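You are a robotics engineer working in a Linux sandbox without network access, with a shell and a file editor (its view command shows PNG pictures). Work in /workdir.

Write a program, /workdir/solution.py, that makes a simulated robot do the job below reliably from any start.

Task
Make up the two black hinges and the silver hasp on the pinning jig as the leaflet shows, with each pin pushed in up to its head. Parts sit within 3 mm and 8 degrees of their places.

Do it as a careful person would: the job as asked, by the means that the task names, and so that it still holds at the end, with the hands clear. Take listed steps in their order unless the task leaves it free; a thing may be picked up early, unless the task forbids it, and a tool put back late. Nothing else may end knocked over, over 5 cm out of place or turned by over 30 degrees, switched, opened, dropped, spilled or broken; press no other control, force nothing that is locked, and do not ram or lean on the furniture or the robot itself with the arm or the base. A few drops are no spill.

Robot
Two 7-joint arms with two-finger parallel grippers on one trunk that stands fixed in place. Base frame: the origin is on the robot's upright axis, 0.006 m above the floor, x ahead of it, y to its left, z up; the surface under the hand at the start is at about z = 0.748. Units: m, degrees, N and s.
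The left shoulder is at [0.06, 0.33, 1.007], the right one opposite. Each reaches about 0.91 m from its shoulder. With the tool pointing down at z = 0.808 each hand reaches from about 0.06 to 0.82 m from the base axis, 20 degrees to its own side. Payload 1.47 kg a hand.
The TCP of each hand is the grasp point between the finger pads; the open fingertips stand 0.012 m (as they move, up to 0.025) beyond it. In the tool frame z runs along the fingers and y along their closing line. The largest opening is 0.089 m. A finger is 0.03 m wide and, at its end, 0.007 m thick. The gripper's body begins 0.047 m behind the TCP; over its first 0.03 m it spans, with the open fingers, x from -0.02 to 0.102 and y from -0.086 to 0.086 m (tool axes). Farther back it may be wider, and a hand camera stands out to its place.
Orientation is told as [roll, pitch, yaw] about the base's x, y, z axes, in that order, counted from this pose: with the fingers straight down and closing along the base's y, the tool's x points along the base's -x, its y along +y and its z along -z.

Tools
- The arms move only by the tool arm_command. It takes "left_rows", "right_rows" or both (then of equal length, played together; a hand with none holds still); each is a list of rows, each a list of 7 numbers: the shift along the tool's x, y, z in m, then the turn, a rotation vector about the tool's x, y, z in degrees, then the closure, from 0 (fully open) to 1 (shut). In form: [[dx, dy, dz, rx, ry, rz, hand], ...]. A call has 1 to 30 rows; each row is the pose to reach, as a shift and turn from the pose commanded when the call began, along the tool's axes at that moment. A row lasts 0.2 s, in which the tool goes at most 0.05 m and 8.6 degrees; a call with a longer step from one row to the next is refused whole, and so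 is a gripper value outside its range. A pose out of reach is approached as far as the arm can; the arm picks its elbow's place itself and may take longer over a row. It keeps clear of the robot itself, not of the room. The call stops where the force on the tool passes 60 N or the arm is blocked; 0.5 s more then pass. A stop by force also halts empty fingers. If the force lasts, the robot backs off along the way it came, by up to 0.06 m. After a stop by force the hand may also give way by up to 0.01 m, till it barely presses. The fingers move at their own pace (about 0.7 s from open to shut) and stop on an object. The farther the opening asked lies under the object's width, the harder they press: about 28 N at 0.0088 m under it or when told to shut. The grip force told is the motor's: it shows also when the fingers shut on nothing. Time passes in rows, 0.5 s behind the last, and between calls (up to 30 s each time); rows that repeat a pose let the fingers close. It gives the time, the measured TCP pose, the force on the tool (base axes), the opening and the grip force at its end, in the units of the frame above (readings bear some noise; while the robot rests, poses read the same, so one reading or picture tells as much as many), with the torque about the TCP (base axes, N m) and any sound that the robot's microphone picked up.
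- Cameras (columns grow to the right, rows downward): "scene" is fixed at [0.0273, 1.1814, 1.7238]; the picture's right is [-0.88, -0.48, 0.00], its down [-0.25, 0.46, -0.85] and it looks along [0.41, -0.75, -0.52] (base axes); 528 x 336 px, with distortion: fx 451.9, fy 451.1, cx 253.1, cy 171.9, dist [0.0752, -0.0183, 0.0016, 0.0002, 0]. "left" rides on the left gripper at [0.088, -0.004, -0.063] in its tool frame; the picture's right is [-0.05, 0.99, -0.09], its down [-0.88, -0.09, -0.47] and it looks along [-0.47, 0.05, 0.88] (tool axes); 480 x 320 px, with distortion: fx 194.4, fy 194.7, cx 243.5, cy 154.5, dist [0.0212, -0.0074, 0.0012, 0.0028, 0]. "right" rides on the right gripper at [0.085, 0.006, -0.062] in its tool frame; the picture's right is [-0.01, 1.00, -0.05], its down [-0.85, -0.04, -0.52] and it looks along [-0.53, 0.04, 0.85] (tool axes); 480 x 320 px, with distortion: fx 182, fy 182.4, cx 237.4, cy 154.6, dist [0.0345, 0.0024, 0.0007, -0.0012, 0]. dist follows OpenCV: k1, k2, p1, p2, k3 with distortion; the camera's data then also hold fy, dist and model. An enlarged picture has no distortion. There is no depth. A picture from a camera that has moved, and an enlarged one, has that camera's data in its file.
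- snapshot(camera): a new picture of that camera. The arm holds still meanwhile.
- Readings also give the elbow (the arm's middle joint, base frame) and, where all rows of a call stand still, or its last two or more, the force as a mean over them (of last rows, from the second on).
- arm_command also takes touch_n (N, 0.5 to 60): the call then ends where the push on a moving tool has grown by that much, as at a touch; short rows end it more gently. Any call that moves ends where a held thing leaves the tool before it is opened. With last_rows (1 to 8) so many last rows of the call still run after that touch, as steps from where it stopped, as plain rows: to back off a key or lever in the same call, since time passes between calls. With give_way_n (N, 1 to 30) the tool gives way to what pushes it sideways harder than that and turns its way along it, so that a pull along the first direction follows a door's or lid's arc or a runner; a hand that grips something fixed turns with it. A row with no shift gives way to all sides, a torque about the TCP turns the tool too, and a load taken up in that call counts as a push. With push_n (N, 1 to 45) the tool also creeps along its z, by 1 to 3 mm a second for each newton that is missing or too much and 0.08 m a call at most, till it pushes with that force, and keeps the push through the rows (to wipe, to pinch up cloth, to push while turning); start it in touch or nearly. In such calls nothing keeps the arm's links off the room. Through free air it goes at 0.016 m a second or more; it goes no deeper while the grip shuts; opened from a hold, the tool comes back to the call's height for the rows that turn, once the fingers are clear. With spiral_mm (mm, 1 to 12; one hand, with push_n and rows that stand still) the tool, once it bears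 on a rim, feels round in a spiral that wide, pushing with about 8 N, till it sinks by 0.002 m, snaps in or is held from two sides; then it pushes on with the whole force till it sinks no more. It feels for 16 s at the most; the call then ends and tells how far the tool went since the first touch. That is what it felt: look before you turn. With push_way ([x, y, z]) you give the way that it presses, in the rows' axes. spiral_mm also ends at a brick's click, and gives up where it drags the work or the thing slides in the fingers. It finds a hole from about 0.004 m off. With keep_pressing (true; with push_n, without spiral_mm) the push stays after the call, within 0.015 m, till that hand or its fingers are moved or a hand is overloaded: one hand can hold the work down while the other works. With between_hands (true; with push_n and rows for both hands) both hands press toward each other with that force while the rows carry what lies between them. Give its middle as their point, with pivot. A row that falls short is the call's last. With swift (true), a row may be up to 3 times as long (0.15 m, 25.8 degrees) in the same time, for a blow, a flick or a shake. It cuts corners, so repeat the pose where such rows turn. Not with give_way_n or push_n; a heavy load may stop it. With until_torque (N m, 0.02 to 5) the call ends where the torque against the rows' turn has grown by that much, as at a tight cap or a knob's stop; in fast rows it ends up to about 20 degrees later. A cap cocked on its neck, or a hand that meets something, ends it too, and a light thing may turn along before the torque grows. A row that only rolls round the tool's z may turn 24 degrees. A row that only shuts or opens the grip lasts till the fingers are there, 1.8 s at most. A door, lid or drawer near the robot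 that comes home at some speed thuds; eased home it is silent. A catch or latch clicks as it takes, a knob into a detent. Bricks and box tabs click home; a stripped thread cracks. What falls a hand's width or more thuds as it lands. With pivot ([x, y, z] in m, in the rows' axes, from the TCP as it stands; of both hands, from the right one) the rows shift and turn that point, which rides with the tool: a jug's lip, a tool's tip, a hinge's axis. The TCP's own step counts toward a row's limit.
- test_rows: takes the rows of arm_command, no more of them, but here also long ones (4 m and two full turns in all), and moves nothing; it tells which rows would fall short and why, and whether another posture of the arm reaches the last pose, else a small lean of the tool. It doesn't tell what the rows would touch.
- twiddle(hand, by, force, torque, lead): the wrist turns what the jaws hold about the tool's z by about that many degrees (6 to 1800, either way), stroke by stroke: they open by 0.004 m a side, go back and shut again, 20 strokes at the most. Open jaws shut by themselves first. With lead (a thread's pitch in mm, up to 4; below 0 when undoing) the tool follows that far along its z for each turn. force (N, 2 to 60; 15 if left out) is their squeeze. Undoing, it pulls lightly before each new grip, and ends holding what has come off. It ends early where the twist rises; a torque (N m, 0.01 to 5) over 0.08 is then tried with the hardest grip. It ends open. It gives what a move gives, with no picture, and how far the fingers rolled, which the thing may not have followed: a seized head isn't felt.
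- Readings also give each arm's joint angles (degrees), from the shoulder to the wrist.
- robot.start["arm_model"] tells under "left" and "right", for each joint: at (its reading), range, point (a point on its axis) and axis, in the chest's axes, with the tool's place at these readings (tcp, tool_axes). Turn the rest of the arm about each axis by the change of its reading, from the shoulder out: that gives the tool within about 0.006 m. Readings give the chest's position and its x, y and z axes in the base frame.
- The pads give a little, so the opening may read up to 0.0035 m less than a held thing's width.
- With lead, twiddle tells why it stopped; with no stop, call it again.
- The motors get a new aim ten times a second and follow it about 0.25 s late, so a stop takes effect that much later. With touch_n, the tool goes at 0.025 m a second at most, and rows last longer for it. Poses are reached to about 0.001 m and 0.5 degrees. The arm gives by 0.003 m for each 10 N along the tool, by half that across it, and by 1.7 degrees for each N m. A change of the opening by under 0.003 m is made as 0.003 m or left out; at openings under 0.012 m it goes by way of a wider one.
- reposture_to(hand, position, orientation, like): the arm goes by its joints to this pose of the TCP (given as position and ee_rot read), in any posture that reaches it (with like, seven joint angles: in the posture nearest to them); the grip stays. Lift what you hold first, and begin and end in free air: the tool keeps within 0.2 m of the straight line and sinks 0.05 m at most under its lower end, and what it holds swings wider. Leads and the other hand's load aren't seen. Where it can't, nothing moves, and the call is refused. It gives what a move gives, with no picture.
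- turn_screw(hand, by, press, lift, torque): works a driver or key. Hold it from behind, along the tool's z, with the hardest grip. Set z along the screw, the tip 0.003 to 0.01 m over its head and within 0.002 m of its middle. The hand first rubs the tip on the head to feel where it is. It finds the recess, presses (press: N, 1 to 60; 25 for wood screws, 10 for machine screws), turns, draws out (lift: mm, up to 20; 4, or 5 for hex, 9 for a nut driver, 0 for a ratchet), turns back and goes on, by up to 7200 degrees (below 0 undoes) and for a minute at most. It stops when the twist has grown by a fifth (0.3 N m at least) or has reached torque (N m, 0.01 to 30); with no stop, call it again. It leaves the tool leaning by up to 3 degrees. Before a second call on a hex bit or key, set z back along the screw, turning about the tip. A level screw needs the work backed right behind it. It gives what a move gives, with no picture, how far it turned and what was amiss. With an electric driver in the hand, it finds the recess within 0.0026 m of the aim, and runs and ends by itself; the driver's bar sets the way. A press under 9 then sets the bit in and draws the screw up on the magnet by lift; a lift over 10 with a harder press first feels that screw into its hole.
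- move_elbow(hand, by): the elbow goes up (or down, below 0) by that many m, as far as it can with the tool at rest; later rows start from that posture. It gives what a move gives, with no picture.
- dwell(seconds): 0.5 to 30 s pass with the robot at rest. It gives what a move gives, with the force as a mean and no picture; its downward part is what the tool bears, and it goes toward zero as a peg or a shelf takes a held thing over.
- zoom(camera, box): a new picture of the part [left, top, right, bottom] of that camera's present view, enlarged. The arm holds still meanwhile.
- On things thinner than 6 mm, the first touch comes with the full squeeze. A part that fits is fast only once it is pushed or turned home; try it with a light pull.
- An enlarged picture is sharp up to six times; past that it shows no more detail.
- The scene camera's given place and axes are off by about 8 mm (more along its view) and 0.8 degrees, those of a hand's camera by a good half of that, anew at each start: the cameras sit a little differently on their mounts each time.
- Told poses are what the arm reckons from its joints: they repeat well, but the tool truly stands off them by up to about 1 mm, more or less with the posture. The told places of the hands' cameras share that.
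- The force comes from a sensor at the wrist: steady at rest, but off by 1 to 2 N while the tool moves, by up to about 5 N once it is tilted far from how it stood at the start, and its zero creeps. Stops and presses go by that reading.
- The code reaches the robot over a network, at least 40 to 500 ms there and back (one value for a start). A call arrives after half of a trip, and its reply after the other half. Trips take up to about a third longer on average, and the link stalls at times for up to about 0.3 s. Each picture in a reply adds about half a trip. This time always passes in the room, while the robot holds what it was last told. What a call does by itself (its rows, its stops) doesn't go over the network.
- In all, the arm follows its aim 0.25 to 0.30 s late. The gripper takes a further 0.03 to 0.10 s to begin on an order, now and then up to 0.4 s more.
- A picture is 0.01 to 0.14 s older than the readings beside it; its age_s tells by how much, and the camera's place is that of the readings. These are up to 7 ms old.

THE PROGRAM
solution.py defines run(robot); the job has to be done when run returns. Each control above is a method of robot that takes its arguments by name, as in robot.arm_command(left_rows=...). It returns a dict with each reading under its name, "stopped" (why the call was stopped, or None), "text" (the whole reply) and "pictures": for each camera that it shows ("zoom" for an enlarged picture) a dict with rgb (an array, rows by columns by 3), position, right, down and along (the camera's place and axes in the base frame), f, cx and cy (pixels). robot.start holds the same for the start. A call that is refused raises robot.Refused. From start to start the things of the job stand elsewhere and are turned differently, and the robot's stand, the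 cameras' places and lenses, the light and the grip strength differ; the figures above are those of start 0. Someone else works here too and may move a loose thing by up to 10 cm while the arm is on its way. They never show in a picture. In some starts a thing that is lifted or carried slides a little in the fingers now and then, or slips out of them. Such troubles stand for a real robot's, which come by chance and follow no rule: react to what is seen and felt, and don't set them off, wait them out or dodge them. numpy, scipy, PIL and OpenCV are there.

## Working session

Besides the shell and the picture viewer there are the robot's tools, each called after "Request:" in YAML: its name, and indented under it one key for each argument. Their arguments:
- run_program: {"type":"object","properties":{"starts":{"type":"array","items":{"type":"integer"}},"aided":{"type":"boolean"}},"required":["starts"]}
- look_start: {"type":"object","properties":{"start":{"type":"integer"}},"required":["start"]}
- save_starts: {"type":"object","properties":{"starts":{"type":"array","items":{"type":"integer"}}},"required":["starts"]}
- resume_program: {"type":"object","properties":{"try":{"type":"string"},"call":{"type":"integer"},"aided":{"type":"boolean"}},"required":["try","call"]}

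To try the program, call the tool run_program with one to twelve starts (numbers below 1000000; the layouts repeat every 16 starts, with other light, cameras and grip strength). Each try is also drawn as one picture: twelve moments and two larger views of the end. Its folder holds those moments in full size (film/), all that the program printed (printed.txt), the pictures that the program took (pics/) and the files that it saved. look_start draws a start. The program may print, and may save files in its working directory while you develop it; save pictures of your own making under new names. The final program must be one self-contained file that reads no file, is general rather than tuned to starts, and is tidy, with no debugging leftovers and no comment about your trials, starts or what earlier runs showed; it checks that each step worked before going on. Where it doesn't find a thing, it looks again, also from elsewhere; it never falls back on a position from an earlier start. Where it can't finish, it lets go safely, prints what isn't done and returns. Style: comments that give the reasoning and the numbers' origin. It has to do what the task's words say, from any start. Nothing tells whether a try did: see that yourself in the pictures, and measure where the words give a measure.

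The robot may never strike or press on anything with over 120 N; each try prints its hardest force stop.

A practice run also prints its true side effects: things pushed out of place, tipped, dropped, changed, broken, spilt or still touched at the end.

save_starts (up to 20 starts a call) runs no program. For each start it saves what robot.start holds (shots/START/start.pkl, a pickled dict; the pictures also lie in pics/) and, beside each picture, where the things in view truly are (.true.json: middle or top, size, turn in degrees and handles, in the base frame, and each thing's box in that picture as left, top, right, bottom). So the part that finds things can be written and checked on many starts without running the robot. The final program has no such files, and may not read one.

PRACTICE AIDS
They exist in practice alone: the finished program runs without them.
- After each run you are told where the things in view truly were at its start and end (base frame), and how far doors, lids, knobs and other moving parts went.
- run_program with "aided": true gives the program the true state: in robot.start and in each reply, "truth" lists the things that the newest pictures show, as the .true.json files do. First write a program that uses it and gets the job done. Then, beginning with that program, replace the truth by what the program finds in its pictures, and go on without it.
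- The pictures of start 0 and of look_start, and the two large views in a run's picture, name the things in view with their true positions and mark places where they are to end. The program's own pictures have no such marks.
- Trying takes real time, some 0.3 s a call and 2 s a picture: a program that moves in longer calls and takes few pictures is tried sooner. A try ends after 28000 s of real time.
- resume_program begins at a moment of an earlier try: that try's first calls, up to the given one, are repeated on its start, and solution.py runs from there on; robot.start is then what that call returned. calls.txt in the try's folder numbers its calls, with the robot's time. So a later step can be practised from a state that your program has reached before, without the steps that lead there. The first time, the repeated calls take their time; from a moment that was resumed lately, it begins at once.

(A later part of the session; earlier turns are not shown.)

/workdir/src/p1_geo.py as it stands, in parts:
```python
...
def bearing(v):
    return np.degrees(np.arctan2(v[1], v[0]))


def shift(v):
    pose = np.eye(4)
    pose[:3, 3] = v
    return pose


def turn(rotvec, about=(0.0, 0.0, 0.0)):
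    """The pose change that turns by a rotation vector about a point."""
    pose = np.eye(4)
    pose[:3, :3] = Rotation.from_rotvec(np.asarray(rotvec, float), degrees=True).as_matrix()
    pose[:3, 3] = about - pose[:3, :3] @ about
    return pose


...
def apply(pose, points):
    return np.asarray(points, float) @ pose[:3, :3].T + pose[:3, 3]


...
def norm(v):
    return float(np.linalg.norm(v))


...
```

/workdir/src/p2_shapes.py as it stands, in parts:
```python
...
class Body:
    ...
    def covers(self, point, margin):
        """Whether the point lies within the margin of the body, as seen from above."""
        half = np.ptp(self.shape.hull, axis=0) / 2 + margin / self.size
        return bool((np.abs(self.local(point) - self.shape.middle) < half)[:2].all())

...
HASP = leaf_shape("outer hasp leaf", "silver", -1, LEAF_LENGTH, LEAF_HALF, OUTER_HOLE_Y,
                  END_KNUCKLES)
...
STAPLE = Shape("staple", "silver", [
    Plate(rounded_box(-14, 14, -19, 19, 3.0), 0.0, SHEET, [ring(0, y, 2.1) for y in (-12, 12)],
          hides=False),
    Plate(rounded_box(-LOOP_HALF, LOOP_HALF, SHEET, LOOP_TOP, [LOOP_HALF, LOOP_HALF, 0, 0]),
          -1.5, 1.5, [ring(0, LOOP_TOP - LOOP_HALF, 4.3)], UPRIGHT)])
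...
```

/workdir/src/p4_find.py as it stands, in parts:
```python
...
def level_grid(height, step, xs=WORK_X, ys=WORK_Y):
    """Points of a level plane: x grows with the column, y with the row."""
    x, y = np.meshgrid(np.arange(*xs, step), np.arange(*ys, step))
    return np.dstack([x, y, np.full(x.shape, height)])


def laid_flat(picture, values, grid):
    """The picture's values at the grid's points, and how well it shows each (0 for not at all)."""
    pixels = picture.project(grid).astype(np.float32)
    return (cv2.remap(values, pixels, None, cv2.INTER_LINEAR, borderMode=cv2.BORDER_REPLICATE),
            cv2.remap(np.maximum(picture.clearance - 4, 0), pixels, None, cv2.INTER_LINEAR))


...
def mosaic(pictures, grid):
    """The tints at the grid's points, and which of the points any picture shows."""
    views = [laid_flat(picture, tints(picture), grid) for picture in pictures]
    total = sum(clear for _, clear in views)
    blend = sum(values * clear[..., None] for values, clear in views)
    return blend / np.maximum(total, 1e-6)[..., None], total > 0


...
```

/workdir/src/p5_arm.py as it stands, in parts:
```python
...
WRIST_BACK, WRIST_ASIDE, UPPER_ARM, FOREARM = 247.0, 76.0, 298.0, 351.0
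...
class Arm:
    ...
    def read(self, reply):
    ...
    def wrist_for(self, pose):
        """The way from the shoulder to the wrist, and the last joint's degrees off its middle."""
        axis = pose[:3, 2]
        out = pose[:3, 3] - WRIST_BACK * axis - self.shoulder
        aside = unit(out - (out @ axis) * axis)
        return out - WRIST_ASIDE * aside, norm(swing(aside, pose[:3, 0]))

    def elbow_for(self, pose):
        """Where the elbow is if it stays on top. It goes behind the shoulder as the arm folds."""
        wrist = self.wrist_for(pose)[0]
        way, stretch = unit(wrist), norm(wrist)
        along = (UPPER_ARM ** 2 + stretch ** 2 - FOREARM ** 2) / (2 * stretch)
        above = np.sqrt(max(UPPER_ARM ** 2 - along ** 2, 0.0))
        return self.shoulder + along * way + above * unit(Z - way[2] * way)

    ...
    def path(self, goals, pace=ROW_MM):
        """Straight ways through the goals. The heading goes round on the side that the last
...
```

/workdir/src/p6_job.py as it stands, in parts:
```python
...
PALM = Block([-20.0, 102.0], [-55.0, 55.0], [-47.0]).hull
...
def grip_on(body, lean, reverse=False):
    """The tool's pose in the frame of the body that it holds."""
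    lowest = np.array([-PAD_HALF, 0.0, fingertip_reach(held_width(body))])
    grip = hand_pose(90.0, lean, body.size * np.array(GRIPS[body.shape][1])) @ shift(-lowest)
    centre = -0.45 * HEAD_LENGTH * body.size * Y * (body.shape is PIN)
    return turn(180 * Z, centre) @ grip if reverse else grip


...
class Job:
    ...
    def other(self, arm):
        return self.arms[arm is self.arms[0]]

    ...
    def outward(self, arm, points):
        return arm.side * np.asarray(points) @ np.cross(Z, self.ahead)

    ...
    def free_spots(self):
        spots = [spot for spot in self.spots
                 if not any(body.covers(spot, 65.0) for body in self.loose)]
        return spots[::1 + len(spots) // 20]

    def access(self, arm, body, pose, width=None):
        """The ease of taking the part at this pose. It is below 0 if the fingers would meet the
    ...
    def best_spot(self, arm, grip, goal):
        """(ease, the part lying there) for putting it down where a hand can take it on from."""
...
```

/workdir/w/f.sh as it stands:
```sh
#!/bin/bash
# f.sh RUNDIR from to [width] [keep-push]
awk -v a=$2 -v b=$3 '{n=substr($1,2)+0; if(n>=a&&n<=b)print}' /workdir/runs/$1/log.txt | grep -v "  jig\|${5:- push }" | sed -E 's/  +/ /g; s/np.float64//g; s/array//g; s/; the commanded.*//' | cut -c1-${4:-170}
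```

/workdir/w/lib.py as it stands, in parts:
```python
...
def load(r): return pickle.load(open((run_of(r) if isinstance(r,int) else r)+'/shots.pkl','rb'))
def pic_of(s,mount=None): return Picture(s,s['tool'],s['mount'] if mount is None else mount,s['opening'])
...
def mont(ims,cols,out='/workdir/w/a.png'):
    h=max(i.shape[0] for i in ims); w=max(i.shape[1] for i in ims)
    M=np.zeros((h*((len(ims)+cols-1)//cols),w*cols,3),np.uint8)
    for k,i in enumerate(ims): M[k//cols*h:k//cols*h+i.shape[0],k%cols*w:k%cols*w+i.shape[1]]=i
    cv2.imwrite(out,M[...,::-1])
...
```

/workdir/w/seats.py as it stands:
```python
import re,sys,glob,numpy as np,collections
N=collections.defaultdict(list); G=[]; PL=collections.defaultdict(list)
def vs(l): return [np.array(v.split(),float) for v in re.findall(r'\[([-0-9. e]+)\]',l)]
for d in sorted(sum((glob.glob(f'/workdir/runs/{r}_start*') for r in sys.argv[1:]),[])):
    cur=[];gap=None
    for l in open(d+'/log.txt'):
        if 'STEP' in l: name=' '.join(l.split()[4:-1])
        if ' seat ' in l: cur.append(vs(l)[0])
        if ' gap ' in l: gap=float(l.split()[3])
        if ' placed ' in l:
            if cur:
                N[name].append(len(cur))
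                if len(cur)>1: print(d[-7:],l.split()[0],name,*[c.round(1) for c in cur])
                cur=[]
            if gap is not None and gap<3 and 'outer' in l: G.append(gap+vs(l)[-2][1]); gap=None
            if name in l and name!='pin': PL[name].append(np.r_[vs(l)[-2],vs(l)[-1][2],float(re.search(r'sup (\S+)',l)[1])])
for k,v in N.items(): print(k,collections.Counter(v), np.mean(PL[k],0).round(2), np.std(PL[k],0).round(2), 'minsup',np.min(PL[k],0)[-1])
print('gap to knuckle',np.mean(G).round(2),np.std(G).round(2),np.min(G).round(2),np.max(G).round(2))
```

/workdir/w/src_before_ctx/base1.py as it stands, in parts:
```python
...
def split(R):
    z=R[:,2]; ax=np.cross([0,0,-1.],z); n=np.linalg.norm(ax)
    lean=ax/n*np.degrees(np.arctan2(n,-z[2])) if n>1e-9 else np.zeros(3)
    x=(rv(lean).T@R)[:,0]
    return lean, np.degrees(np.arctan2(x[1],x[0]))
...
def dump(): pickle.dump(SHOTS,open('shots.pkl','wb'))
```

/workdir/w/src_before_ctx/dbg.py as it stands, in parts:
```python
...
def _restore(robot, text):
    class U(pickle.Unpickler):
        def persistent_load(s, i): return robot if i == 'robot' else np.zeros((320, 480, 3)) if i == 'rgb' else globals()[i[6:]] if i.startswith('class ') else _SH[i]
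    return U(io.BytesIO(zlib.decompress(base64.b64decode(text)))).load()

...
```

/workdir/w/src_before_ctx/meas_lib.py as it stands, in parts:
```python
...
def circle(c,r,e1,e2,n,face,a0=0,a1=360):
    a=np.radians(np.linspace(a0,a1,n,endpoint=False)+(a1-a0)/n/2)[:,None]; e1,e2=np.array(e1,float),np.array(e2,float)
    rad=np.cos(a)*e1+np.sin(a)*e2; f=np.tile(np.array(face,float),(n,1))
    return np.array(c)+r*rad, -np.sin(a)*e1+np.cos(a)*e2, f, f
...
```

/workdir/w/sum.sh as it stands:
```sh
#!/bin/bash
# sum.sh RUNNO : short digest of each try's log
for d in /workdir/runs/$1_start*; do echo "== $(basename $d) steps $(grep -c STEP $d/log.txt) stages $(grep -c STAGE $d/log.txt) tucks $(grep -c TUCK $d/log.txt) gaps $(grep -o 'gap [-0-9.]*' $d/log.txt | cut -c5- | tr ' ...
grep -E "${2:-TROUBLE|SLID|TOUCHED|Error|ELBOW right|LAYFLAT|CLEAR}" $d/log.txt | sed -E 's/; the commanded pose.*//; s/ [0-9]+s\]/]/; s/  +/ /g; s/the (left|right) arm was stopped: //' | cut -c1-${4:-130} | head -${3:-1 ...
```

Request:
run_program:
  starts: [75,76,77,78,79]

```text
start 75: the program ran to its end; ended at 823 s after 575 calls; force stops 0; side effects: none; picture: runs/045_start75/film.png
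truly, at the start (base frame, m): outer hinge leaf middle [0.633, -0.465, 0.869], turned -93.0 degrees; inner hinge leaf middle [0.579, 0.213, 0.871], turned -83.0 degrees; long hinge pin middle [0.464, -0.107, 0.867], turned -43.0 degrees; outer hinge leaf middle [0.628, -0.559, 0.869], turned -93.0 degrees; inner hinge leaf middle [0.591, 0.125, 0.871], turned -83.0 degrees; long hinge pin middle [0.496, -0.136, 0.867], turned -43.0 degrees; outer hasp leaf middle [0.637, -0.372, 0.869], turned -93.0 degrees; slotted hasp strap middle [0.606, 0.008, 0.871], turned -83.0 degrees; long hinge pin middle [0.528, -0.166, 0.867], turned -43.0 degrees; trunk staple middle [0.487, -0.379, 0.854], turned -102.0 degrees; inner leaf board middle [0.594, 0.1, 0.853], turned -83.0 degrees; pin board middle [0.521, -0.157, 0.854], turned -43.0 degrees; leaflet middle [0.891, -0.079, 0.986], turned -92.0 degrees; large thumb nut middle [0.563, 0.392, 0.858], turned -95.0 degrees
truly, at the end (base frame, m): outer hinge leaf middle [0.711, -0.127, 0.88], turned -90.0 degrees; inner hinge leaf middle [0.71, -0.165, 0.88], turned -93.0 degrees; long hinge pin middle [0.705, -0.146, 0.88], turned -90.0 degrees; outer hinge leaf middle [0.714, -0.006, 0.88], turned -90.0 degrees; inner hinge leaf middle [0.713, -0.044, 0.88], turned -92.0 degrees; long hinge pin middle [0.708, -0.025, 0.88], turned -90.0 degrees; outer hasp leaf middle [0.709, -0.248, 0.88], turned -90.0 degrees; slotted hasp strap middle [0.706, -0.314, 0.88], turned -92.0 degrees; long hinge pin middle [0.702, -0.267, 0.88], turned -90.0 degrees; trunk staple middle [0.705, -0.341, 0.883], turned -91.0 degrees; large thumb nut middle [0.563, 0.392, 0.858], turned -95.0 degrees; outer leaf board middle [0.633, -0.463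, 0.851], turned -93.0 degrees; plate board middle [0.635, 0.469, 0.852], turned -95.0 degrees; guide plate middle [0.704, 0.463, 0.868], turned 85.0 degrees; pin board middle [0.521, -0.157, 0.854], turned -43.0 degrees; inner leaf board middle [0.594, 0.1, 0.853], turned -83.0 degrees

start 76: the program ran to its end; ended at 1095 s after 673 calls; force stops 0; side effects: none; picture: runs/045_start76/film.png
truly, at the start (base frame, m): outer hinge leaf middle [0.555, -0.103, 0.675], turned -139.0 degrees; inner hinge leaf middle [0.572, -0.348, 0.675], turned -123.0 degrees; long hinge pin middle [0.601, 0.176, 0.674], turned -116.0 degrees; outer hinge leaf middle [0.498, -0.152, 0.675], turned -139.0 degrees; inner hinge leaf middle [0.528, -0.417, 0.675], turned -123.0 degrees; long hinge pin middle [0.585, 0.142, 0.674], turned -116.0 degrees; outer hasp leaf middle [0.611, -0.054, 0.675], turned -139.0 degrees; slotted hasp strap middle [0.469, -0.509, 0.675], turned -123.0 degrees; long hinge pin middle [0.569, 0.109, 0.674], turned -116.0 degrees; trunk staple middle [0.417, -0.108, 0.66], turned 141.0 degrees; pin board middle [0.574, 0.117, 0.662], turned -116.0 degrees; large thumb nut middle [0.625, 0.389, 0.665], turned -118.0 degrees; guide plate middle [0.762, 0.398, 0.673], turned 62.0 degrees; back stop middle [0.709, 0.426, 0.673], turned -118.0 degrees; inner leaf board middle [0.515, -0.437, 0.659], turned -123.0 degrees; large thumb nut middle [0.648, 0.433, 0.665], turned -118.0 degrees
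truly, at the end (base frame, m): outer hinge leaf middle [0.697, -0.013, 0.682], turned -95.0 degrees; inner hinge leaf middle [0.68, -0.143, 0.682], turned -98.0 degrees; long hinge pin middle [0.665, -0.226, 0.682], turned -95.0 degrees; outer hinge leaf middle [0.685, -0.111, 0.682], turned -95.0 degrees; inner hinge leaf middle [0.693, -0.044, 0.682], turned -98.0 degrees; long hinge pin middle [0.69, -0.027, 0.682], turned -96.0 degrees; outer hasp leaf middle [0.672, -0.21, 0.682], turned -95.0 degrees; slotted hasp strap middle [0.665, -0.264, 0.682], turned -98.0 degrees; long hinge pin middle [0.677, -0.127, 0.682], turned -96.0 degrees; trunk staple middle [0.662, -0.286, 0.685], turned 82.0 degrees; inner leaf board middle [0.515, -0.437, 0.659], turned -123.0 degrees; large thumb nut middle [0.625, 0.389, 0.665], turned -118.0 degrees; pin board middle [0.574, 0.117, 0.662], turned -116.0 degrees; large thumb nut middle [0.648, 0.433, 0.665], turned -118.0 degrees; back stop middle [0.709, 0.426, 0.673], turned -118.0 degrees; guide plate middle [0.762, 0.398, 0.673], turned 62.0 degrees

start 77: the program ran to its end; ended at 827 s after 649 calls; force stops 0; side effects: none; picture: runs/045_start77/film.png
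truly, at the start (base frame, m): outer hinge leaf middle [0.649, 0.266, 0.749], turned -95.0 degrees; inner hinge leaf middle [0.712, -0.237, 0.748], turned -94.0 degrees; long hinge pin middle [0.682, 0.025, 0.746], turned -110.0 degrees; outer hinge leaf middle [0.642, 0.19, 0.749], turned -95.0 degrees; inner hinge leaf middle [0.707, -0.308, 0.748], turned -94.0 degrees; long hinge pin middle [0.669, -0.011, 0.746], turned -110.0 degrees; outer hasp leaf middle [0.656, 0.343, 0.749], turned -95.0 degrees; slotted hasp strap middle [0.702, -0.402, 0.748], turned -94.0 degrees; long hinge pin middle [0.656, -0.047, 0.746], turned -110.0 degrees; trunk staple middle [0.763, 0.242, 0.734], turned 166.0 degrees; inner leaf board middle [0.706, -0.328, 0.732], turned -94.0 degrees; outer leaf board middle [0.649, 0.268, 0.732], turned -95.0 degrees; pin board middle [0.661, -0.038, 0.734], turned -110.0 degrees; large thumb nut middle [0.65, 0.503, 0.737], turned -101.0 degrees; large thumb nut middle [0.659, 0.553, 0.737], turned -101.0 degrees
truly, at the end (base frame, m): outer hinge leaf middle [0.783, 0.013, 0.758], turned -92.0 degrees; inner hinge leaf middle [0.787, 0.09, 0.759], turned -94.0 degrees; long hinge pin middle [0.783, 0.108, 0.759], turned -91.0 degrees; outer hinge leaf middle [0.789, 0.126, 0.758], turned -92.0 degrees; inner hinge leaf middle [0.781, -0.023, 0.759], turned -94.0 degrees; long hinge pin middle [0.776, -0.005, 0.759], turned -92.0 degrees; outer hasp leaf middle [0.777, -0.1, 0.758], turned -92.0 degrees; slotted hasp strap middle [0.773, -0.161, 0.759], turned -95.0 degrees; long hinge pin middle [0.77, -0.117, 0.759], turned -92.0 degrees; trunk staple middle [0.771, -0.185, 0.762], turned 87.0 degrees; outer leaf board middle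 [0.65, 0.268, 0.732], turned -95.0 degrees; inner leaf board middle [0.706, -0.328, 0.732], turned -94.0 degrees; large thumb nut middle [0.65, 0.503, 0.737], turned -101.0 degrees; large thumb nut middle [0.659, 0.553, 0.737], turned -101.0 degrees; back stop middle [0.72, 0.563, 0.745], turned -101.0 degrees; plate board middle [0.72, 0.563, 0.732], turned -101.0 degrees

start 78: the program ran to its end; ended at 1139 s after 829 calls; force stops 0; side effects: none; picture: runs/045_start78/film.png
truly, at the start (base frame, m): outer hinge leaf middle [0.617, 0.162, 0.731], turned 85.0 degrees; inner hinge leaf middle [0.568, -0.086, 0.731], turned -36.0 degrees; long hinge pin middle [0.65, 0.358, 0.727], turned 113.0 degrees; outer hinge leaf middle [0.624, 0.235, 0.731], turned 85.0 degrees; inner hinge leaf middle [0.629, -0.13, 0.731], turned -36.0 degrees; long hinge pin middle [0.637, 0.388, 0.727], turned 113.0 degrees; outer hasp leaf middle [0.61, 0.089, 0.731], turned 85.0 degrees; slotted hasp strap middle [0.709, -0.187, 0.731], turned -36.0 degrees; long hinge pin middle [0.625, 0.418, 0.727], turned 113.0 degrees; trunk staple middle [0.585, 0.011, 0.717], turned -13.0 degrees; pin board middle [0.627, 0.409, 0.716], turned 113.0 degrees; inner leaf board middle [0.646, -0.142, 0.715], turned -36.0 degrees; large thumb nut middle [0.568, 0.638, 0.72], turned -108.0 degrees; large thumb nut middle [0.584, 0.685, 0.72], turned -108.0 degrees; outer leaf board middle [0.617, 0.16, 0.715], turned 85.0 degrees; back stop middle [0.645, 0.688, 0.728], turned -108.0 degrees
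truly, at the end (base frame, m): outer hinge leaf middle [0.767, 0.173, 0.74], turned -81.0 degrees; inner hinge leaf middle [0.757, 0.247, 0.74], turned -84.0 degrees; long hinge pin middle [0.778, 0.047, 0.74], turned -81.0 degrees; outer hinge leaf middle [0.752, 0.281, 0.74], turned -81.0 degrees; inner hinge leaf middle [0.771, 0.139, 0.74], turned -83.0 degrees; long hinge pin middle [0.749, 0.263, 0.74], turned -81.0 degrees; outer hasp leaf middle [0.781, 0.065, 0.74], turned -81.0 degrees; slotted hasp strap middle [0.788, 0.006, 0.74], turned -83.0 degrees; long hinge pin middle [0.763, 0.155, 0.74], turned -81.0 degrees; trunk staple middle [0.791, -0.018, 0.744], turned -82.0 degrees; pin board middle [0.627, 0.409, 0.716], turned 113.0 degrees; inner leaf board middle [0.646, -0.142, 0.715], turned -36.0 degrees; large thumb nut middle [0.568, 0.638, 0.72], turned -108.0 degrees; outer leaf board middle [0.617, 0.16, 0.715], turned 85.0 degrees; large thumb nut middle [0.584, 0.685, 0.72], turned -108.0 degrees; back stop middle [0.645, 0.688, 0.728], turned -108.0 degrees

start 79: the program ran to its end; ended at 1056 s after 701 calls; force stops 0; side effects: none; picture: runs/045_start79/film.png
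truly, at the start (base frame, m): outer hinge leaf middle [0.48, -0.16, 0.731], turned 76.0 degrees; inner hinge leaf middle [0.582, 0.182, 0.73], turned 92.0 degrees; long hinge pin middle [0.615, 0.046, 0.728], turned -99.0 degrees; outer hinge leaf middle [0.5, -0.079, 0.731], turned 76.0 degrees; inner hinge leaf middle [0.58, 0.262, 0.73], turned 92.0 degrees; long hinge pin middle [0.609, 0.009, 0.728], turned -99.0 degrees; outer hasp leaf middle [0.455, -0.25, 0.731], turned -26.0 degrees; slotted hasp strap middle [0.576, 0.369, 0.73], turned 92.0 degrees; long hinge pin middle [0.603, -0.027, 0.728], turned -99.0 degrees; trunk staple middle [0.65, -0.233, 0.717], turned 177.0 degrees; outer leaf board middle [0.479, -0.162, 0.715], turned 76.0 degrees; inner leaf board middle [0.579, 0.285, 0.714], turned 92.0 degrees; pin board middle [0.606, -0.018, 0.716], turned -99.0 degrees
truly, at the end (base frame, m): outer hinge leaf middle [0.714, 0.102, 0.742], turned -93.0 degrees; inner hinge leaf middle [0.72, 0.181, 0.742], turned -97.0 degrees; long hinge pin middle [0.706, 0.084, 0.742], turned -93.0 degrees; outer hinge leaf middle [0.724, 0.218, 0.742], turned -93.0 degrees; inner hinge leaf middle [0.71, 0.065, 0.742], turned -97.0 degrees; long hinge pin middle [0.609, 0.009, 0.728], turned -100.0 degrees; outer hasp leaf middle [0.282, -0.229, 0.71], turned -17.0 degrees; slotted hasp strap middle [0.576, 0.369, 0.73], turned 92.0 degrees; long hinge pin middle [0.716, 0.2, 0.742], turned -93.0 degrees; trunk staple middle [0.695, -0.104, 0.746], turned -95.0 degrees; inner leaf board middle [0.579, 0.285, 0.714], turned 92.0 degrees; outer leaf board middle [0.48, -0.162, 0.715], turned 77.0 degrees; pin board middle [0.606, -0.018, 0.716], turned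 -100.0 degrees; large thumb nut middle [0.545, 0.642, 0.72], turned -110.0 degrees; leaflet middle [0.866, -0.012, 0.828], turned -91.0 degrees
```

```bash
cd /workdir && w/sum.sh 045 "TROUBLE|Error|RESCUE|MISSED|DRAG|CLEAR" 14; python w/seats.py 045
```

```text
== 045_start75 steps 10 stages 0 tucks 0 gaps 41.23 -0.26 39.83 -0.23 27.14 -0.25  [573 819s] RESULT None
== 045_start76 steps 10 stages 1 tucks 0 gaps 21.66 -0.20 21.73 -0.16 20.07 -0.13  [671 1091s] RESULT None
[189] CLEAR outer hasp leaf [611.3 -54.2 674.7] yaw -139.7 tilt 0.0 sup 0.85
== 045_start77 steps 11 stages 2 tucks 0 gaps 36.94 -0.54 36.53 -0.08 36.50 -0.25  [647 824s] RESULT None
[79] TROUBLE the staple isn't where it was
== 045_start78 steps 10 stages 9 tucks 5 gaps 36.14 -0.30 22.69 -0.12 21.72 -0.25  [827 1136s] RESULT None
== 045_start79 steps 16 stages 2 tucks 1 gaps 38.73 -0.54 38.54 -0.36  [699 1049s] RESULT the fingers can't get at the outer hasp leaf
[151] TROUBLE stopped in row 7 (left hand): the held thing left the tool
[519] MISSED the outer hasp leaf is out of reach
[523] DRAG right (array([-0.42, -4.98, 0. ]), np.float64(-94.86149127412574)) [ 349.7 -222.64 -6.89] [ 349.7 -225.61 -6.54]
[539] MISSED the outer hasp leaf is out of reach
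[543] DRAG right (array([-0.42, -4.98, 0. ]), np.float64(85.13850872587426)) [ 344.81 -280.12 -26.69] [ 344.81 -283.09 -26.34]
[561] MISSED the outer hasp leaf is out of reach
[565] DRAG right (array([-0.42, -4.98, 0. ]), np.float64(85.13850872587426)) [ 345.66 -304.7 -26.69] [ 345.66 -307.68 -26.34]
[583] MISSED the outer hasp leaf is out of reach
[587] DRAG right (array([-0.42, -4.98, 0. ]), np.float64(85.13850872587426)) [ 344.18 -328.04 -26.69] [ 344.18 -331.02 -26.34]
[599] TROUBLE the outer hasp leaf won't lie so that it can be taken
[605] MISSED the outer hasp leaf is out of reach
[609] DRAG right (array([-0.42, -4.98, 0. ]), np.float64(-94.86149127412574)) [ 344.25 -352.46 -26.69] [ 344.25 -355.43 -26.34]
[626] MISSED the outer hasp leaf is out of reach
[630] DRAG right (array([-0.42, -4.98, 0. ]), np.float64(-94.86149127412574)) [ 343.43 -373.86 -26.52] [ 343.43 -376.84 -26.18]
start76 [400 inner hinge leaf [-0.5  0.8  5.4] [-0.   0.1  0.1]
staple Counter({1: 5}) [ 0.37 -0.27  0.25  0.11  0.87] [0.2  0.33 0.09 0.19 0.01] minsup 0.85
outer hinge leaf Counter({1: 10}) [-0.24  0.28 -0.11 -0.12  0.93] [0.3  0.16 0.05 0.17 0.02] minsup 0.89
inner hinge leaf Counter({1: 9, 2: 1}) [ 0.27  0.3   0.06 -0.12  0.88] [0.29 0.22 0.03 0.21 0.02] minsup 0.86
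outer hasp leaf Counter({1: 4}) [-0.32  0.12  0.12 -0.07  0.76] [0.13 0.36 0.06 0.07 0.04] minsup 0.72
hasp strap Counter({1: 4}) [ 0.14  0.35 -0.05  0.03  0.96] [0.39 0.14 0.01 0.09 0.01] minsup 0.94
gap to knuckle 0.55 0.22 0.12 0.86
```

```bash
cd /workdir; w/f.sh 045_start79 505 523 200; ls w/*.py | tr '\n' ' '; grep -l "_restore" w/*.py | head -3
```

```text
[512 721s] at left [601.5 103.5 798.4] [ 18.1 26.5 0.6 126.1 -27.4 -2.7 24.8] [ 228.9 274.1 1246.1]
[513 721s] gap -0.36 jig -1.40 leaf 0.86 pin [706. 82.7 741.8] yaw -94.2 tilt 0.0 sup 1.00
[514 721s] placed outer hinge leaf [712.8 101.1 741.9] yaw -93.4 tilt 0.0 sup 0.84 [-0.26 0.71 0.09] [ 0. -0. 1.42]
[514 721s] placed inner hinge leaf [709.8 64.3 741.7] yaw -97.0 tilt 0.0 sup 0.82 [ 0.07 1.07 -0.05] [-0. 0. -2.17]
[514 721s] STEP 7 outer hasp leaf None
[516 726s] at left [ 389.7 -180.6 896.8] [ 33. 17.6 23.2 121. -25.1 13.6 20.4] [ 162. 239.1 1272. ]
[518 727s] at left [ 447.8 -140.9 896.7] [ 21.2 18.8 28.5 120.8 -17.9 13.1 6.5] [ 180.1 257. 1269.9]
[519 727s] found outer hasp leaf [ 453.9 -249.6 730.1] yaw -26.2 tilt 0.0 sup 0.93
[519 727s] part outer hasp leaf [ 453.9 -249.6 730.1] yaw -26.2 tilt 0.0 sup 0.93
[519 727s] MISSED the outer hasp leaf is out of reach
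[520 732s] at left [ 390.3 -180.7 894.7] [ 31.2 18.2 24.9 120.8 -27.4 13.6 22.2] [ 166. 239.9 1269.9]
[522 733s] at left [ 448.3 -140.8 895.2] [ 19.3 19.4 30.3 120.7 -20.4 13.1 8.3] [ 183. 259. 1268.1]
[523 733s] found outer hasp leaf [ 454.1 -249.9 729.5] yaw -26.2 tilt 0.0 sup 0.95
[523 733s] part outer hasp leaf [ 454.1 -249.9 729.5] yaw -26.2 tilt 0.0 sup 0.95
[523 733s] DRAG right (([-0.42, -4.98, 0. ]), (-94.86149127412574)) [ 349.7 -222.64 -6.89] [ 349.7 -225.61 -6.54]
w/cat.py w/ed.py w/joints.py w/lib.py w/ortho.py w/pins.py w/seats.py w/slips.py w/t1.py w/t10.py w/t11.py w/t12.py w/t13.py w/t14.py w/t15.py w/t2.py w/t20.py w/t21.py w/t22.py w/t23.py w/t24.py w/t25.py w/t26.py w/t27.py w/t28.py w/t29.py w/t3.py w/t4.py w/t5.py w/t6.py w/t7.py w/t74.py w/t74b.py w/t74c.py w/t8.py w/t9.py w/v.py w/t27.py
```

View /workdir/runs/045_start79/film.png

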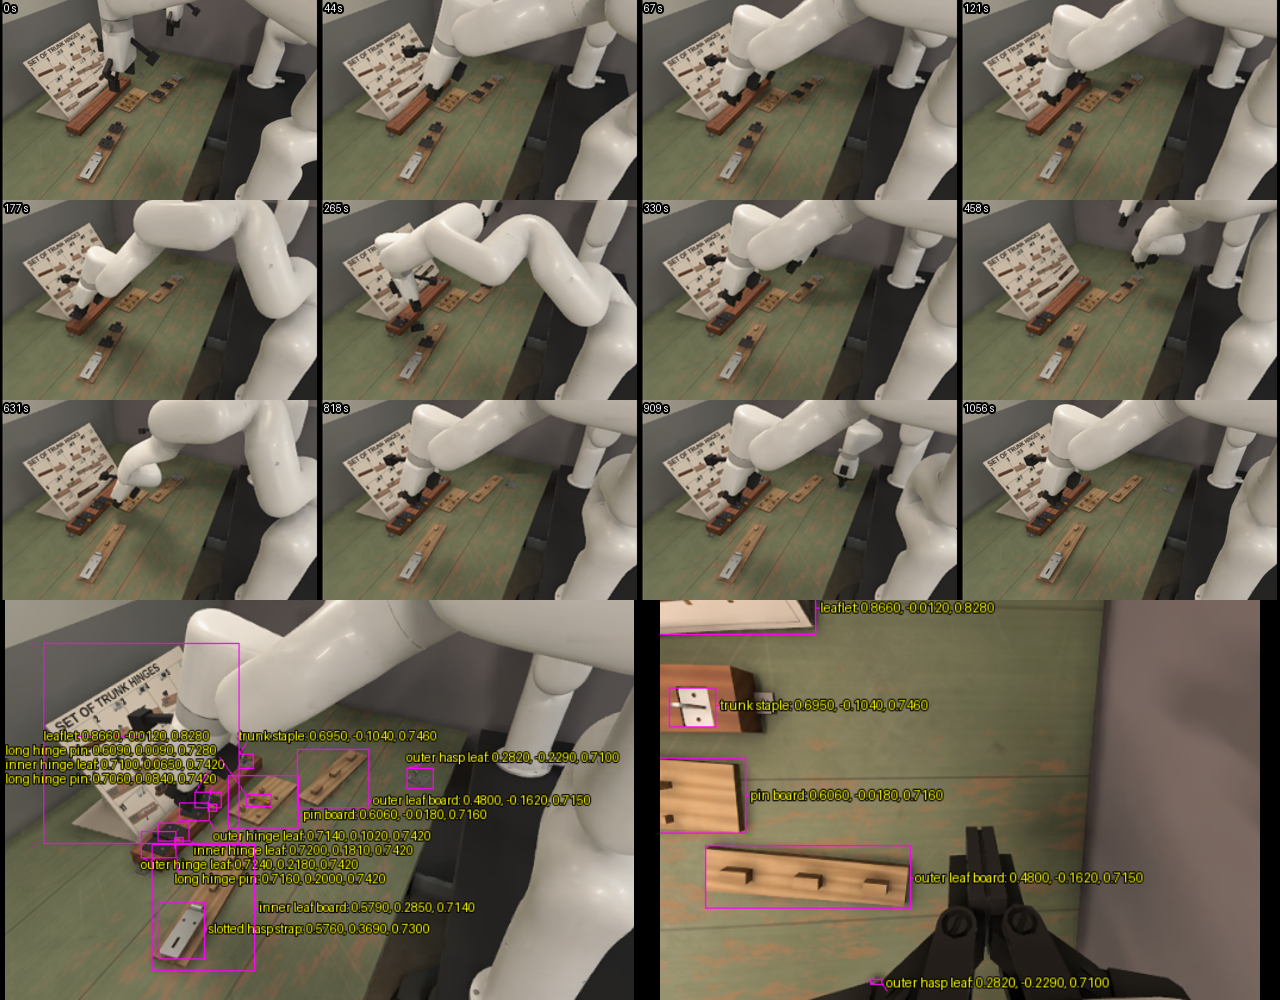

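```bash
cd /workdir/w && head -12 t27.py; cat > jl.py <<'E'
from lib import *
os.chdir('/tmp')
for _f in ('dbg','p6_job'): exec(compile(open(f'/workdir/src/{_f}.py').read(),f'/workdir/src/{_f}.py','exec'))
def state(run,call=None):
    S=pickle.load(open(f'/workdir/runs/{run}/states.pkl','rb'))
    return _restore(None,S[call or min(S)])
def terms(job,arm,pose,rise=80.):
    place = pose[:3, 3]
    hand, wrist, elbow, shoulder = job.outward(arm, [place, place - WRIST_BACK * pose[:3, 2], arm.elbow_for(pose), arm.shoulder])
    e2=shoulder + 0.3 * (hand - shoulder) + 0.75 * (wrist - hand)
    lim=max(job.span[arm], shoulder) + 25
    w,roll=arm.wrist_for(pose); w2,_=arm.wrist_for(shift(rise*Z)@pose)
    return 'wrist %d elbow %d/%d other %d len %d %d roll %d palm %d'%(lim-wrist,lim-elbow,lim-e2,min(hand, wrist) - job.outward(arm, job.other(arm).shoulder) - 160,norm(w),norm(w2),roll,apply(pose, PALM)[:, 2].min() - job.table - 27.0)
E
cat > t79.py <<'E'
from jl import *
job=state('045_start79',514); goal=job.goals[7]
body=[b for b in job.loose if b.shape is HASP][0]
print(body.middle,bearing(body.pose[:3,0]),job.span.values(),[job.outward(a,a.shoulder) for a in job.arms],len(job.spots),len(job.free_spots()))
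for arm in job.arms:
  for reverse in (False,True):
    for lean,half in ((15.0, 180), (10.0, 0), (25.0, 0), (40.0, 0)):
        grip=grip_on(body, lean, reverse) @ turn(half * Z); pose=body.pose@grip
        e=job.access(arm,body,pose)
        print(arm.name,reverse,lean,half,'%.1f'%e,terms(job,arm,pose), '%.1f'%job.best_spot(arm,grip,goal)[0] if e>0 else '')
E
python t79.py
```

```text
# offline: does access() reject any usual grip at the saved job states?
import sys,glob,os
os.chdir('/tmp')
exec(open('/workdir/solution.py').read())
class R: pass
for d in sorted(glob.glob('/workdir/runs/02[5679]_*')):
    S=pickle.load(open(d+'/states.pkl','rb')); job=_restore(R(),S[min(S)]); out=[]; t=time.time()
    for b in job.loose:
        if b.support<0.75: continue
        for arm,lean,tb in itertools.product(job.arms,LEANS,ways_round(b)):
            p=tb.pose@grip_on(b,lean)
            if job.ease(arm,p)>0 and job.access(arm,b,p)<0: out.append((b.shape.name,arm.name,lean))
[ 453.85 -249.85  731.92] -26.255391696809923 dict_values([np.float64(467.62792571953804), np.float64(242.59377724417328)]) [np.float64(333.8976538402984), np.float64(323.72798309877555)] 5 5
left False 15.0 180 -124.3 wrist 780 elbow 418/372 other -124 len 681 685 roll 56 palm 44 
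left False 10.0 0 -102.5 wrist 758 elbow 407/356 other -102 len 668 672 roll 122 palm 67 
left False 25.0 0 -166.6 wrist 822 elbow 440/401 other -166 len 709 712 roll 124 palm 60 
left False 40.0 0 -224.3 wrist 880 elbow 472/441 other -224 len 753 753 roll 125 palm 49 
left True 15.0 180 -42.1 wrist 638 elbow 355/276 other -42 len 608 610 roll 112 palm 44 
left True 10.0 0 -44.4 wrist 660 elbow 364/291 other -44 len 617 620 roll 65 palm 67 
left True 25.0 0 -37.5 wrist 596 elbow 341/246 other -37 len 592 593 roll 72 palm 60 
left True 40.0 0 -30.4 wrist 538 elbow 323/206 other -30 len 577 573 roll 82 palm 49 
right False 15.0 180 18.1 wrist 60 elbow 36/8 other 402 len 301 306 roll 115 palm 44 -22.5
right False 10.0 0 17.7 wrist 82 elbow 42/24 other 400 len 312 318 roll 60 palm 67 -23.8
right False 25.0 0 -20.7 wrist 18 elbow 25/-20 other 407 len 285 286 roll 73 palm 60 
right False 40.0 0 -60.8 wrist -39 elbow 5/-60 other 414 len 274 266 roll 88 palm 49 
right True 15.0 180 18.2 wrist 202 elbow 83/105 other 320 len 390 399 roll 46 palm 44 -22.6
right True 10.0 0 17.8 wrist 180 elbow 74/89 other 342 len 374 382 roll 131 palm 67 -23.7
right True 25.0 0 19.2 wrist 244 elbow 104/134 other 277 len 425 432 roll 135 palm 60 -19.4
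right True 40.0 0 12.5 wrist 302 elbow 139/174 other 220 len 480 483 roll 137 palm 49 -13.7
```

```bash
cd /workdir/w && grep -n "def bare_spots" -A32 ../src/p4_find.py | cut -d- -f2-; grep -n "def level_grid" -A32 ../src/p4_find.py | cut -d- -f2-; cat > t79b.py <<'E'
from jl import *
for d in sorted(glob.glob('/workdir/runs/0[234]*_start*')):
    r=os.path.basename(d)
    if r[:3] in ('026','027','037','040','045'):
        job=state(r); print(r[-2:],int(r[-2:])%16,len(job.spots),end='; ')
print(np.array(state('045_start79').spots).round())
E
python t79b.py
```

```text
61:def bare_spots(pictures, table, radius):
    """Points of the table between the arms with nothing near them, barest first. Boards are
    brighter than the table and redder; its own blotches are too, but they are small."""
    step = 4.0
    grid = level_grid(table, step, (300.0, 700.0), (-300.0, 300.0))
    colours, shown = mosaic(pictures, grid)
    odd = np.where(shown, np.linalg.norm(cv2.GaussianBlur(colours, (0, 0), 2.5), axis=2), 9.0)
    disc = cv2.getStructuringElement(cv2.MORPH_ELLIPSE, (2 * int(radius / step) + 1,) * 2)
    odd = cv2.dilate(odd, disc, borderValue=9.0)[::8, ::8].ravel()
    order = np.argsort(odd)
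    return grid[::8, ::8].reshape(-1, 3)[order[odd[order] < odd.min() + 0.1]]


def find_jig(pictures, table):
    """The jig is the reddest long bar on the table; its pegs and pocket tell which way round."""
    step, length, found = 2.0, JIG_X[1] - JIG_X[0], []
    grid = level_grid(table + JIG_HEIGHT, step)
    redness = cv2.GaussianBlur(mosaic(pictures, grid)[0][..., 1], (0, 0), 1.0)
    disc = cv2.getStructuringElement(cv2.MORPH_ELLIPSE, (13, 13))   # drops the table's blotches
    redness = cv2.morphologyEx(redness, cv2.MORPH_OPEN, disc)
    for level in (0.55, 0.65, 0.75, 0.85):
        mask = np.uint8(redness > level * redness.max())
        for contour in cv2.findContours(mask, cv2.RETR_EXTERNAL, cv2.CHAIN_APPROX_SIMPLE)[0]:
            centre, sides, angle = cv2.minAreaRect(contour)
            size = step * max(sides) / length
            if not (0.75 < size < 1.3 and 4.5 * min(sides) < max(sides) < 8 * min(sides)):
                continue
            middle = grid[0, 0] + step * np.array([*centre, 0.0])
            for heading in angle + 90 * (sides[1] > sides[0]) + np.array([0, 180]):
                jig = Body(JIG, shift(middle) @ turn(heading * Z) @ shift(-size * JIG.middle), size)
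                for reach in (7.0, 3.0):
                    jig = fit(jig, pictures, grow=0.05, reach=reach)
                found.append(jig)
9:def level_grid(height, step, xs=WORK_X, ys=WORK_Y):
    """Points of a level plane: x grows with the column, y with the row."""
    x, y = np.meshgrid(np.arange(*xs, step), np.arange(*ys, step))
    return np.dstack([x, y, np.full(x.shape, height)])


def laid_flat(picture, values, grid):
    """The picture's values at the grid's points, and how well it shows each (0 for not at all)."""
    pixels = picture.project(grid).astype(np.float32)
    return (cv2.remap(values, pixels, None, cv2.INTER_LINEAR, borderMode=cv2.BORDER_REPLICATE),
            cv2.remap(np.maximum(picture.clearance - 4, 0), pixels, None, cv2.INTER_LINEAR))


def tints(picture):
    """Brightness, redness and yellowness as logarithms, counted from the picture's commonest
    colour. That is the table's, so the camera's own cast and exposure drop out."""
    if "tints" not in picture.cache:
        r, g, b = cv2.split(np.log(cv2.GaussianBlur(picture.rgb, (0, 0), 0.7) + 8))
        values = np.dstack([(r + g + b) / 3, r - g, g - b])
        greener = values[..., 1] <= np.median(values[..., 1])
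        picture.cache["tints"] = values - np.median(values[greener], axis=0)
    return picture.cache["tints"]


def mosaic(pictures, grid):
    """The tints at the grid's points, and which of the points any picture shows."""
    views = [laid_flat(picture, tints(picture), grid) for picture in pictures]
    total = sum(clear for _, clear in views)
    blend = sum(values * clear[..., None] for values, clear in views)
    return blend / np.maximum(total, 1e-6)[..., None], total > 0


def table_height(pictures):
32 0 47; 33 1 28; 34 2 43; 35 3 50; 36 4 28; 37 5 67; 38 6 44; 39 7 41; 40 8 32; 41 9 77; 42 10 20; 43 11 27; 45 13 78; 46 14 46; 47 15 21; 64 0 58; 65 1 36; 66 2 78; 67 3 53; 68 4 22; 69 5 55; 70 6 49; 71 7 29; 72 8 16; 73 9 79; 74 10 23; 75 11 24; 76 12 39; 77 13 82; 78 14 44; 79 15 5; [[460. 212. 704.]
 [428. 212. 704.]
 [396. 212. 704.]
 [364. 212. 704.]
 [460. 180. 704.]]
```

```bash
cd /workdir/w && cat > t79c.py <<'E'
from jl import *
ims=[]
for r in ('045_start79','040_start72','040_start74','037_start68','027_start47'):
    job=state(r); P=[pic_of(s) for s in load('/workdir/runs/'+r) if s['tag']=='survey'][:8]
    grid = level_grid(job.table, 4.0, (300.0, 700.0), (-300.0, 300.0))
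    c,shown=mosaic(P,grid)
    v=[laid_flat(p,p.rgb,grid) for p in P]; rgb=sum(a*w[...,None] for a,w in v)/np.maximum(sum(w for _,w in v),1e-6)[...,None]
    rgb=rgb.astype(np.uint8).copy()
    for s in job.spots: cv2.circle(rgb,(int((s[0]-300)/4),int((s[1]+300)/4)),1,(255,255,255),-1)
    c=cv2.GaussianBlur(c,(0,0),2.5)
    row=[rgb]+[cv2.applyColorMap(np.uint8(np.clip(128+x*255,0,255)),cv2.COLORMAP_JET)[...,::-1] for x in (c[...,0],c[...,1],np.linalg.norm(c,axis=2)*2-.5)]
    ims+= [cv2.resize(np.ascontiguousarray(x.transpose(1,0,2)[::-1,::-1]),None,fx=2,fy=2) for x in row]
mont(ims,4)
E
python t79c.py
```

```text
(no output)
```

View /workdir/w/a.png

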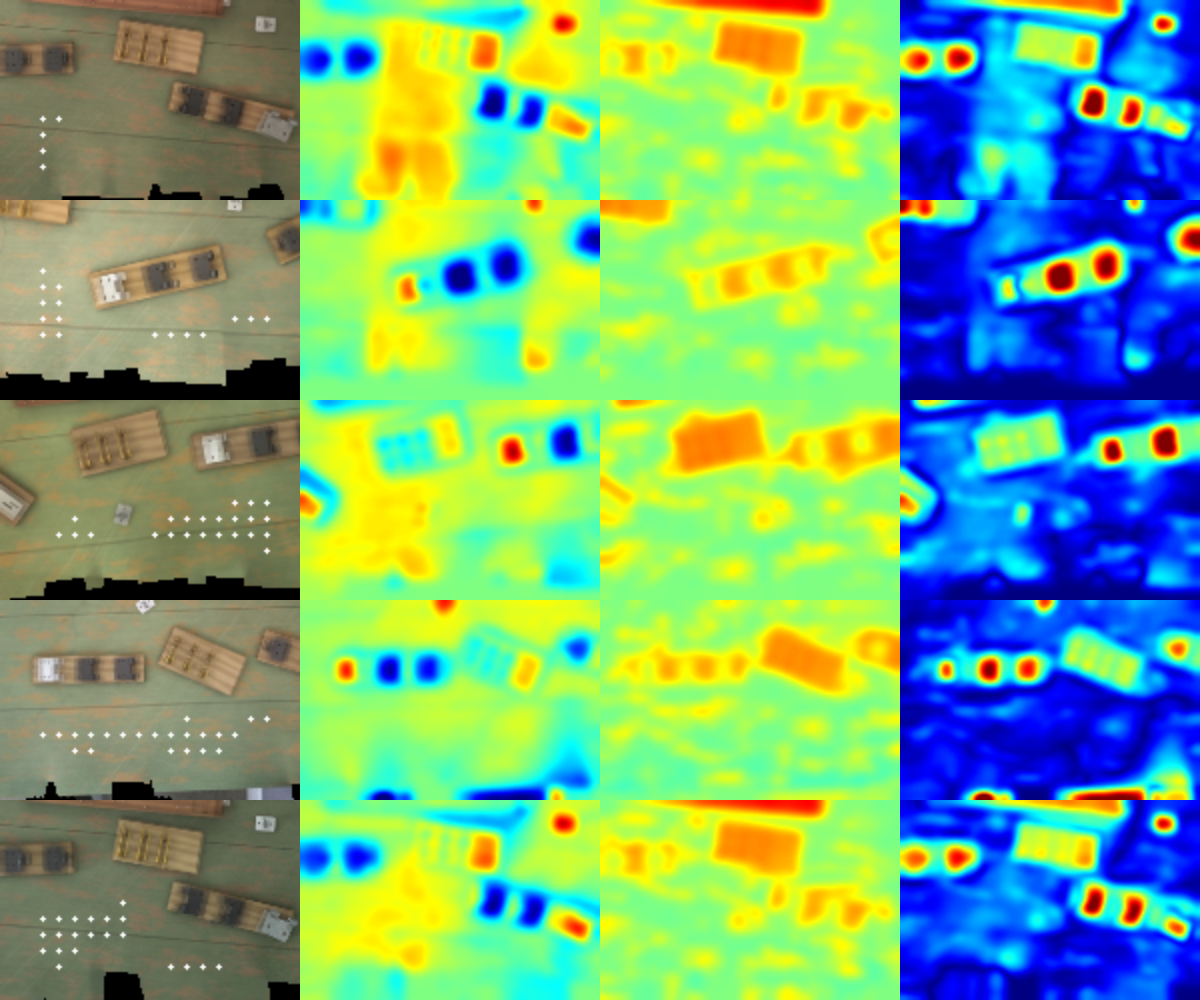

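```bash
cd /workdir/w && python - <<'E'
import pickle
L=pickle.load(open('layouts.pkl','rb')); print(type(L)); l=L[15]; print(type(l)); 
print([ (t['name'],t['size'][:2]) for t in (l if isinstance(l,list) else l.values()) if 'leaf' not in t['name'] or 'board' in t['name']][:16])
E
cat > t79d.py <<'E'
from jl import *
out={}
for d in sorted(glob.glob('/workdir/runs/0[234]*_start*')):
    r=os.path.basename(d)
    if r[:3] not in ('026','027','028','030','037','040','045'): continue
    job=state(r); P=[pic_of(s) for s in load(d) if s['tag']=='survey'][:8]
    grid = level_grid(job.table, 4.0, (300.0, 700.0), (-300.0, 300.0))
    c,shown=mosaic(P,grid)
    v=[laid_flat(p,p.rgb,grid) for p in P]; rgb=sum(a*w[...,None] for a,w in v)/np.maximum(sum(w for _,w in v),1e-6)[...,None]
    free=np.array([[not any(b.covers(s,85.) for b in job.loose if b.shape is not STAPLE) for s in row] for row in grid[::8,::8]])
    out[r]=dict(c=c,shown=shown,rgb=rgb.astype(np.uint8),grid=grid,free=free,jig=job.jig.corners)
pickle.dump(out,open('/workdir/w/mos.pkl','wb'))
E
python t79d.py
```

```text
<class 'dict'>
<class 'list'>
[('long hinge pin', [0.012, 0.012]), ('long hinge pin', [0.012, 0.012]), ('slotted hasp strap', [0.101, 0.034]), ('long hinge pin', [0.012, 0.012]), ('trunk staple', [0.028, 0.039]), ('outer leaf board', [0.246, 0.057]), ('inner leaf board', [0.27, 0.062]), ('pin board', [0.166, 0.084]), ('large thumb nut', [0.027, 0.027]), ('guide plate', [0.164, 0.032]), ('back stop', [0.077, 0.012]), ('large thumb nut', [0.027, 0.027])]Traceback (most recent call last):
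  File "/workdir/w/t79d.py", line 6, in <module>
    job=state(r); P=[pic_of(s) for s in load(d) if s['tag']=='survey'][:8]
  File "/workdir/w/jl.py", line 5, in state
    S=pickle.load(open(f'/workdir/runs/{run}/states.pkl','rb'))
                  ~~~~^^^^^^^^^^^^^^^^^^^^^^^^^^^^^^^^^^^^^^^^
FileNotFoundError: [Errno 2] No such file or directory: '/workdir/runs/028_start48/states.pkl'
```

```bash
cd /workdir/w && sed -i "s/'028',//" t79d.py && python t79d.py; cat > t79e.py <<'E'
from lib import *
M=pickle.load(open('mos.pkl','rb')); L=pickle.load(open('layouts.pkl','rb'))
def clear(r,m):
    g=m['grid'][::8,::8,:2].reshape(-1,2); d=np.full(len(g),999.)
    for t in L[int(r.split('start')[1])%16]:
        if 'board' in t['name']:
            R=turn(t['yaw']*Z)[:2,:2]; q=np.abs((g-1000*np.array(t['centre'][:2]))@R)-500*np.array(t['size'][:2])
            d=np.minimum(d,np.linalg.norm(np.maximum(q,0),axis=1))
    return d
disc = cv2.getStructuringElement(cv2.MORPH_ELLIPSE, (33,33))
for w,sig,thr in (((1,1,1),2.5,.1),((.4,1,1),2.5,.07),((.4,1,1),2.5,.1),((.4,1,1),4,.07),((.3,1,1),4,.06),((.3,1,1),4,.08),((.3,1,.5),4,.06),((.2,1,1),5,.06)):
    n=[];bad=[];worst=999;mid=[]
    for r,m in M.items():
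        odd=np.where(m['shown'],np.linalg.norm(cv2.GaussianBlur(m['c'],(0,0),sig)*w,axis=2),9.)
        odd=cv2.dilate(odd,disc,borderValue=9.)[::8,::8].ravel(); ok=(odd<odd.min()+thr)&m['free'].ravel(); d=clear(r,m)
        y=m['grid'][::8,::8,1].ravel()
        n.append(ok.sum()); mid.append((ok&(abs(y)<110)).sum()); bad.append((d[ok]<40).sum()); worst=min(worst,d[ok].min())
    print(w,sig,thr,'n',np.sort(n)[:6],int(np.median(n)),'mid',np.sort(mid)[:6],'bad',sum(bad),'worst %d'%worst)
E
python t79e.py
```

```text
(1, 1, 1) 2.5 0.1 n [ 5  5 16 20 21 22] 41 mid [0 3 4 7 8 8] bad 0 worst 50
(0.4, 1, 1) 2.5 0.07 n [14 17 19 21 21 22] 35 mid [1 4 7 8 8 9] bad 0 worst 58
(0.4, 1, 1) 2.5 0.1 n [17 21 22 23 26 26] 44 mid [4 7 8 8 9 9] bad 1 worst 30
(0.4, 1, 1) 4 0.07 n [17 21 22 25 26 26] 42 mid [4 8 8 9 9 9] bad 0 worst 58
(0.3, 1, 1) 4 0.06 n [17 17 21 22 22 23] 35 mid [4 4 5 7 9 9] bad 0 worst 58
(0.3, 1, 1) 4 0.08 n [17 21 22 25 26 27] 43 mid [4 8 8 9 9 9] bad 0 worst 54
(0.3, 1, 0.5) 4 0.06 n [17 20 23 24 24 25] 41 mid [4 4 5 9 9 9] bad 0 worst 58
(0.2, 1, 1) 5 0.06 n [17 24 24 25 25 25] 38 mid [4 5 8 8 9 9] bad 0 worst 58
```

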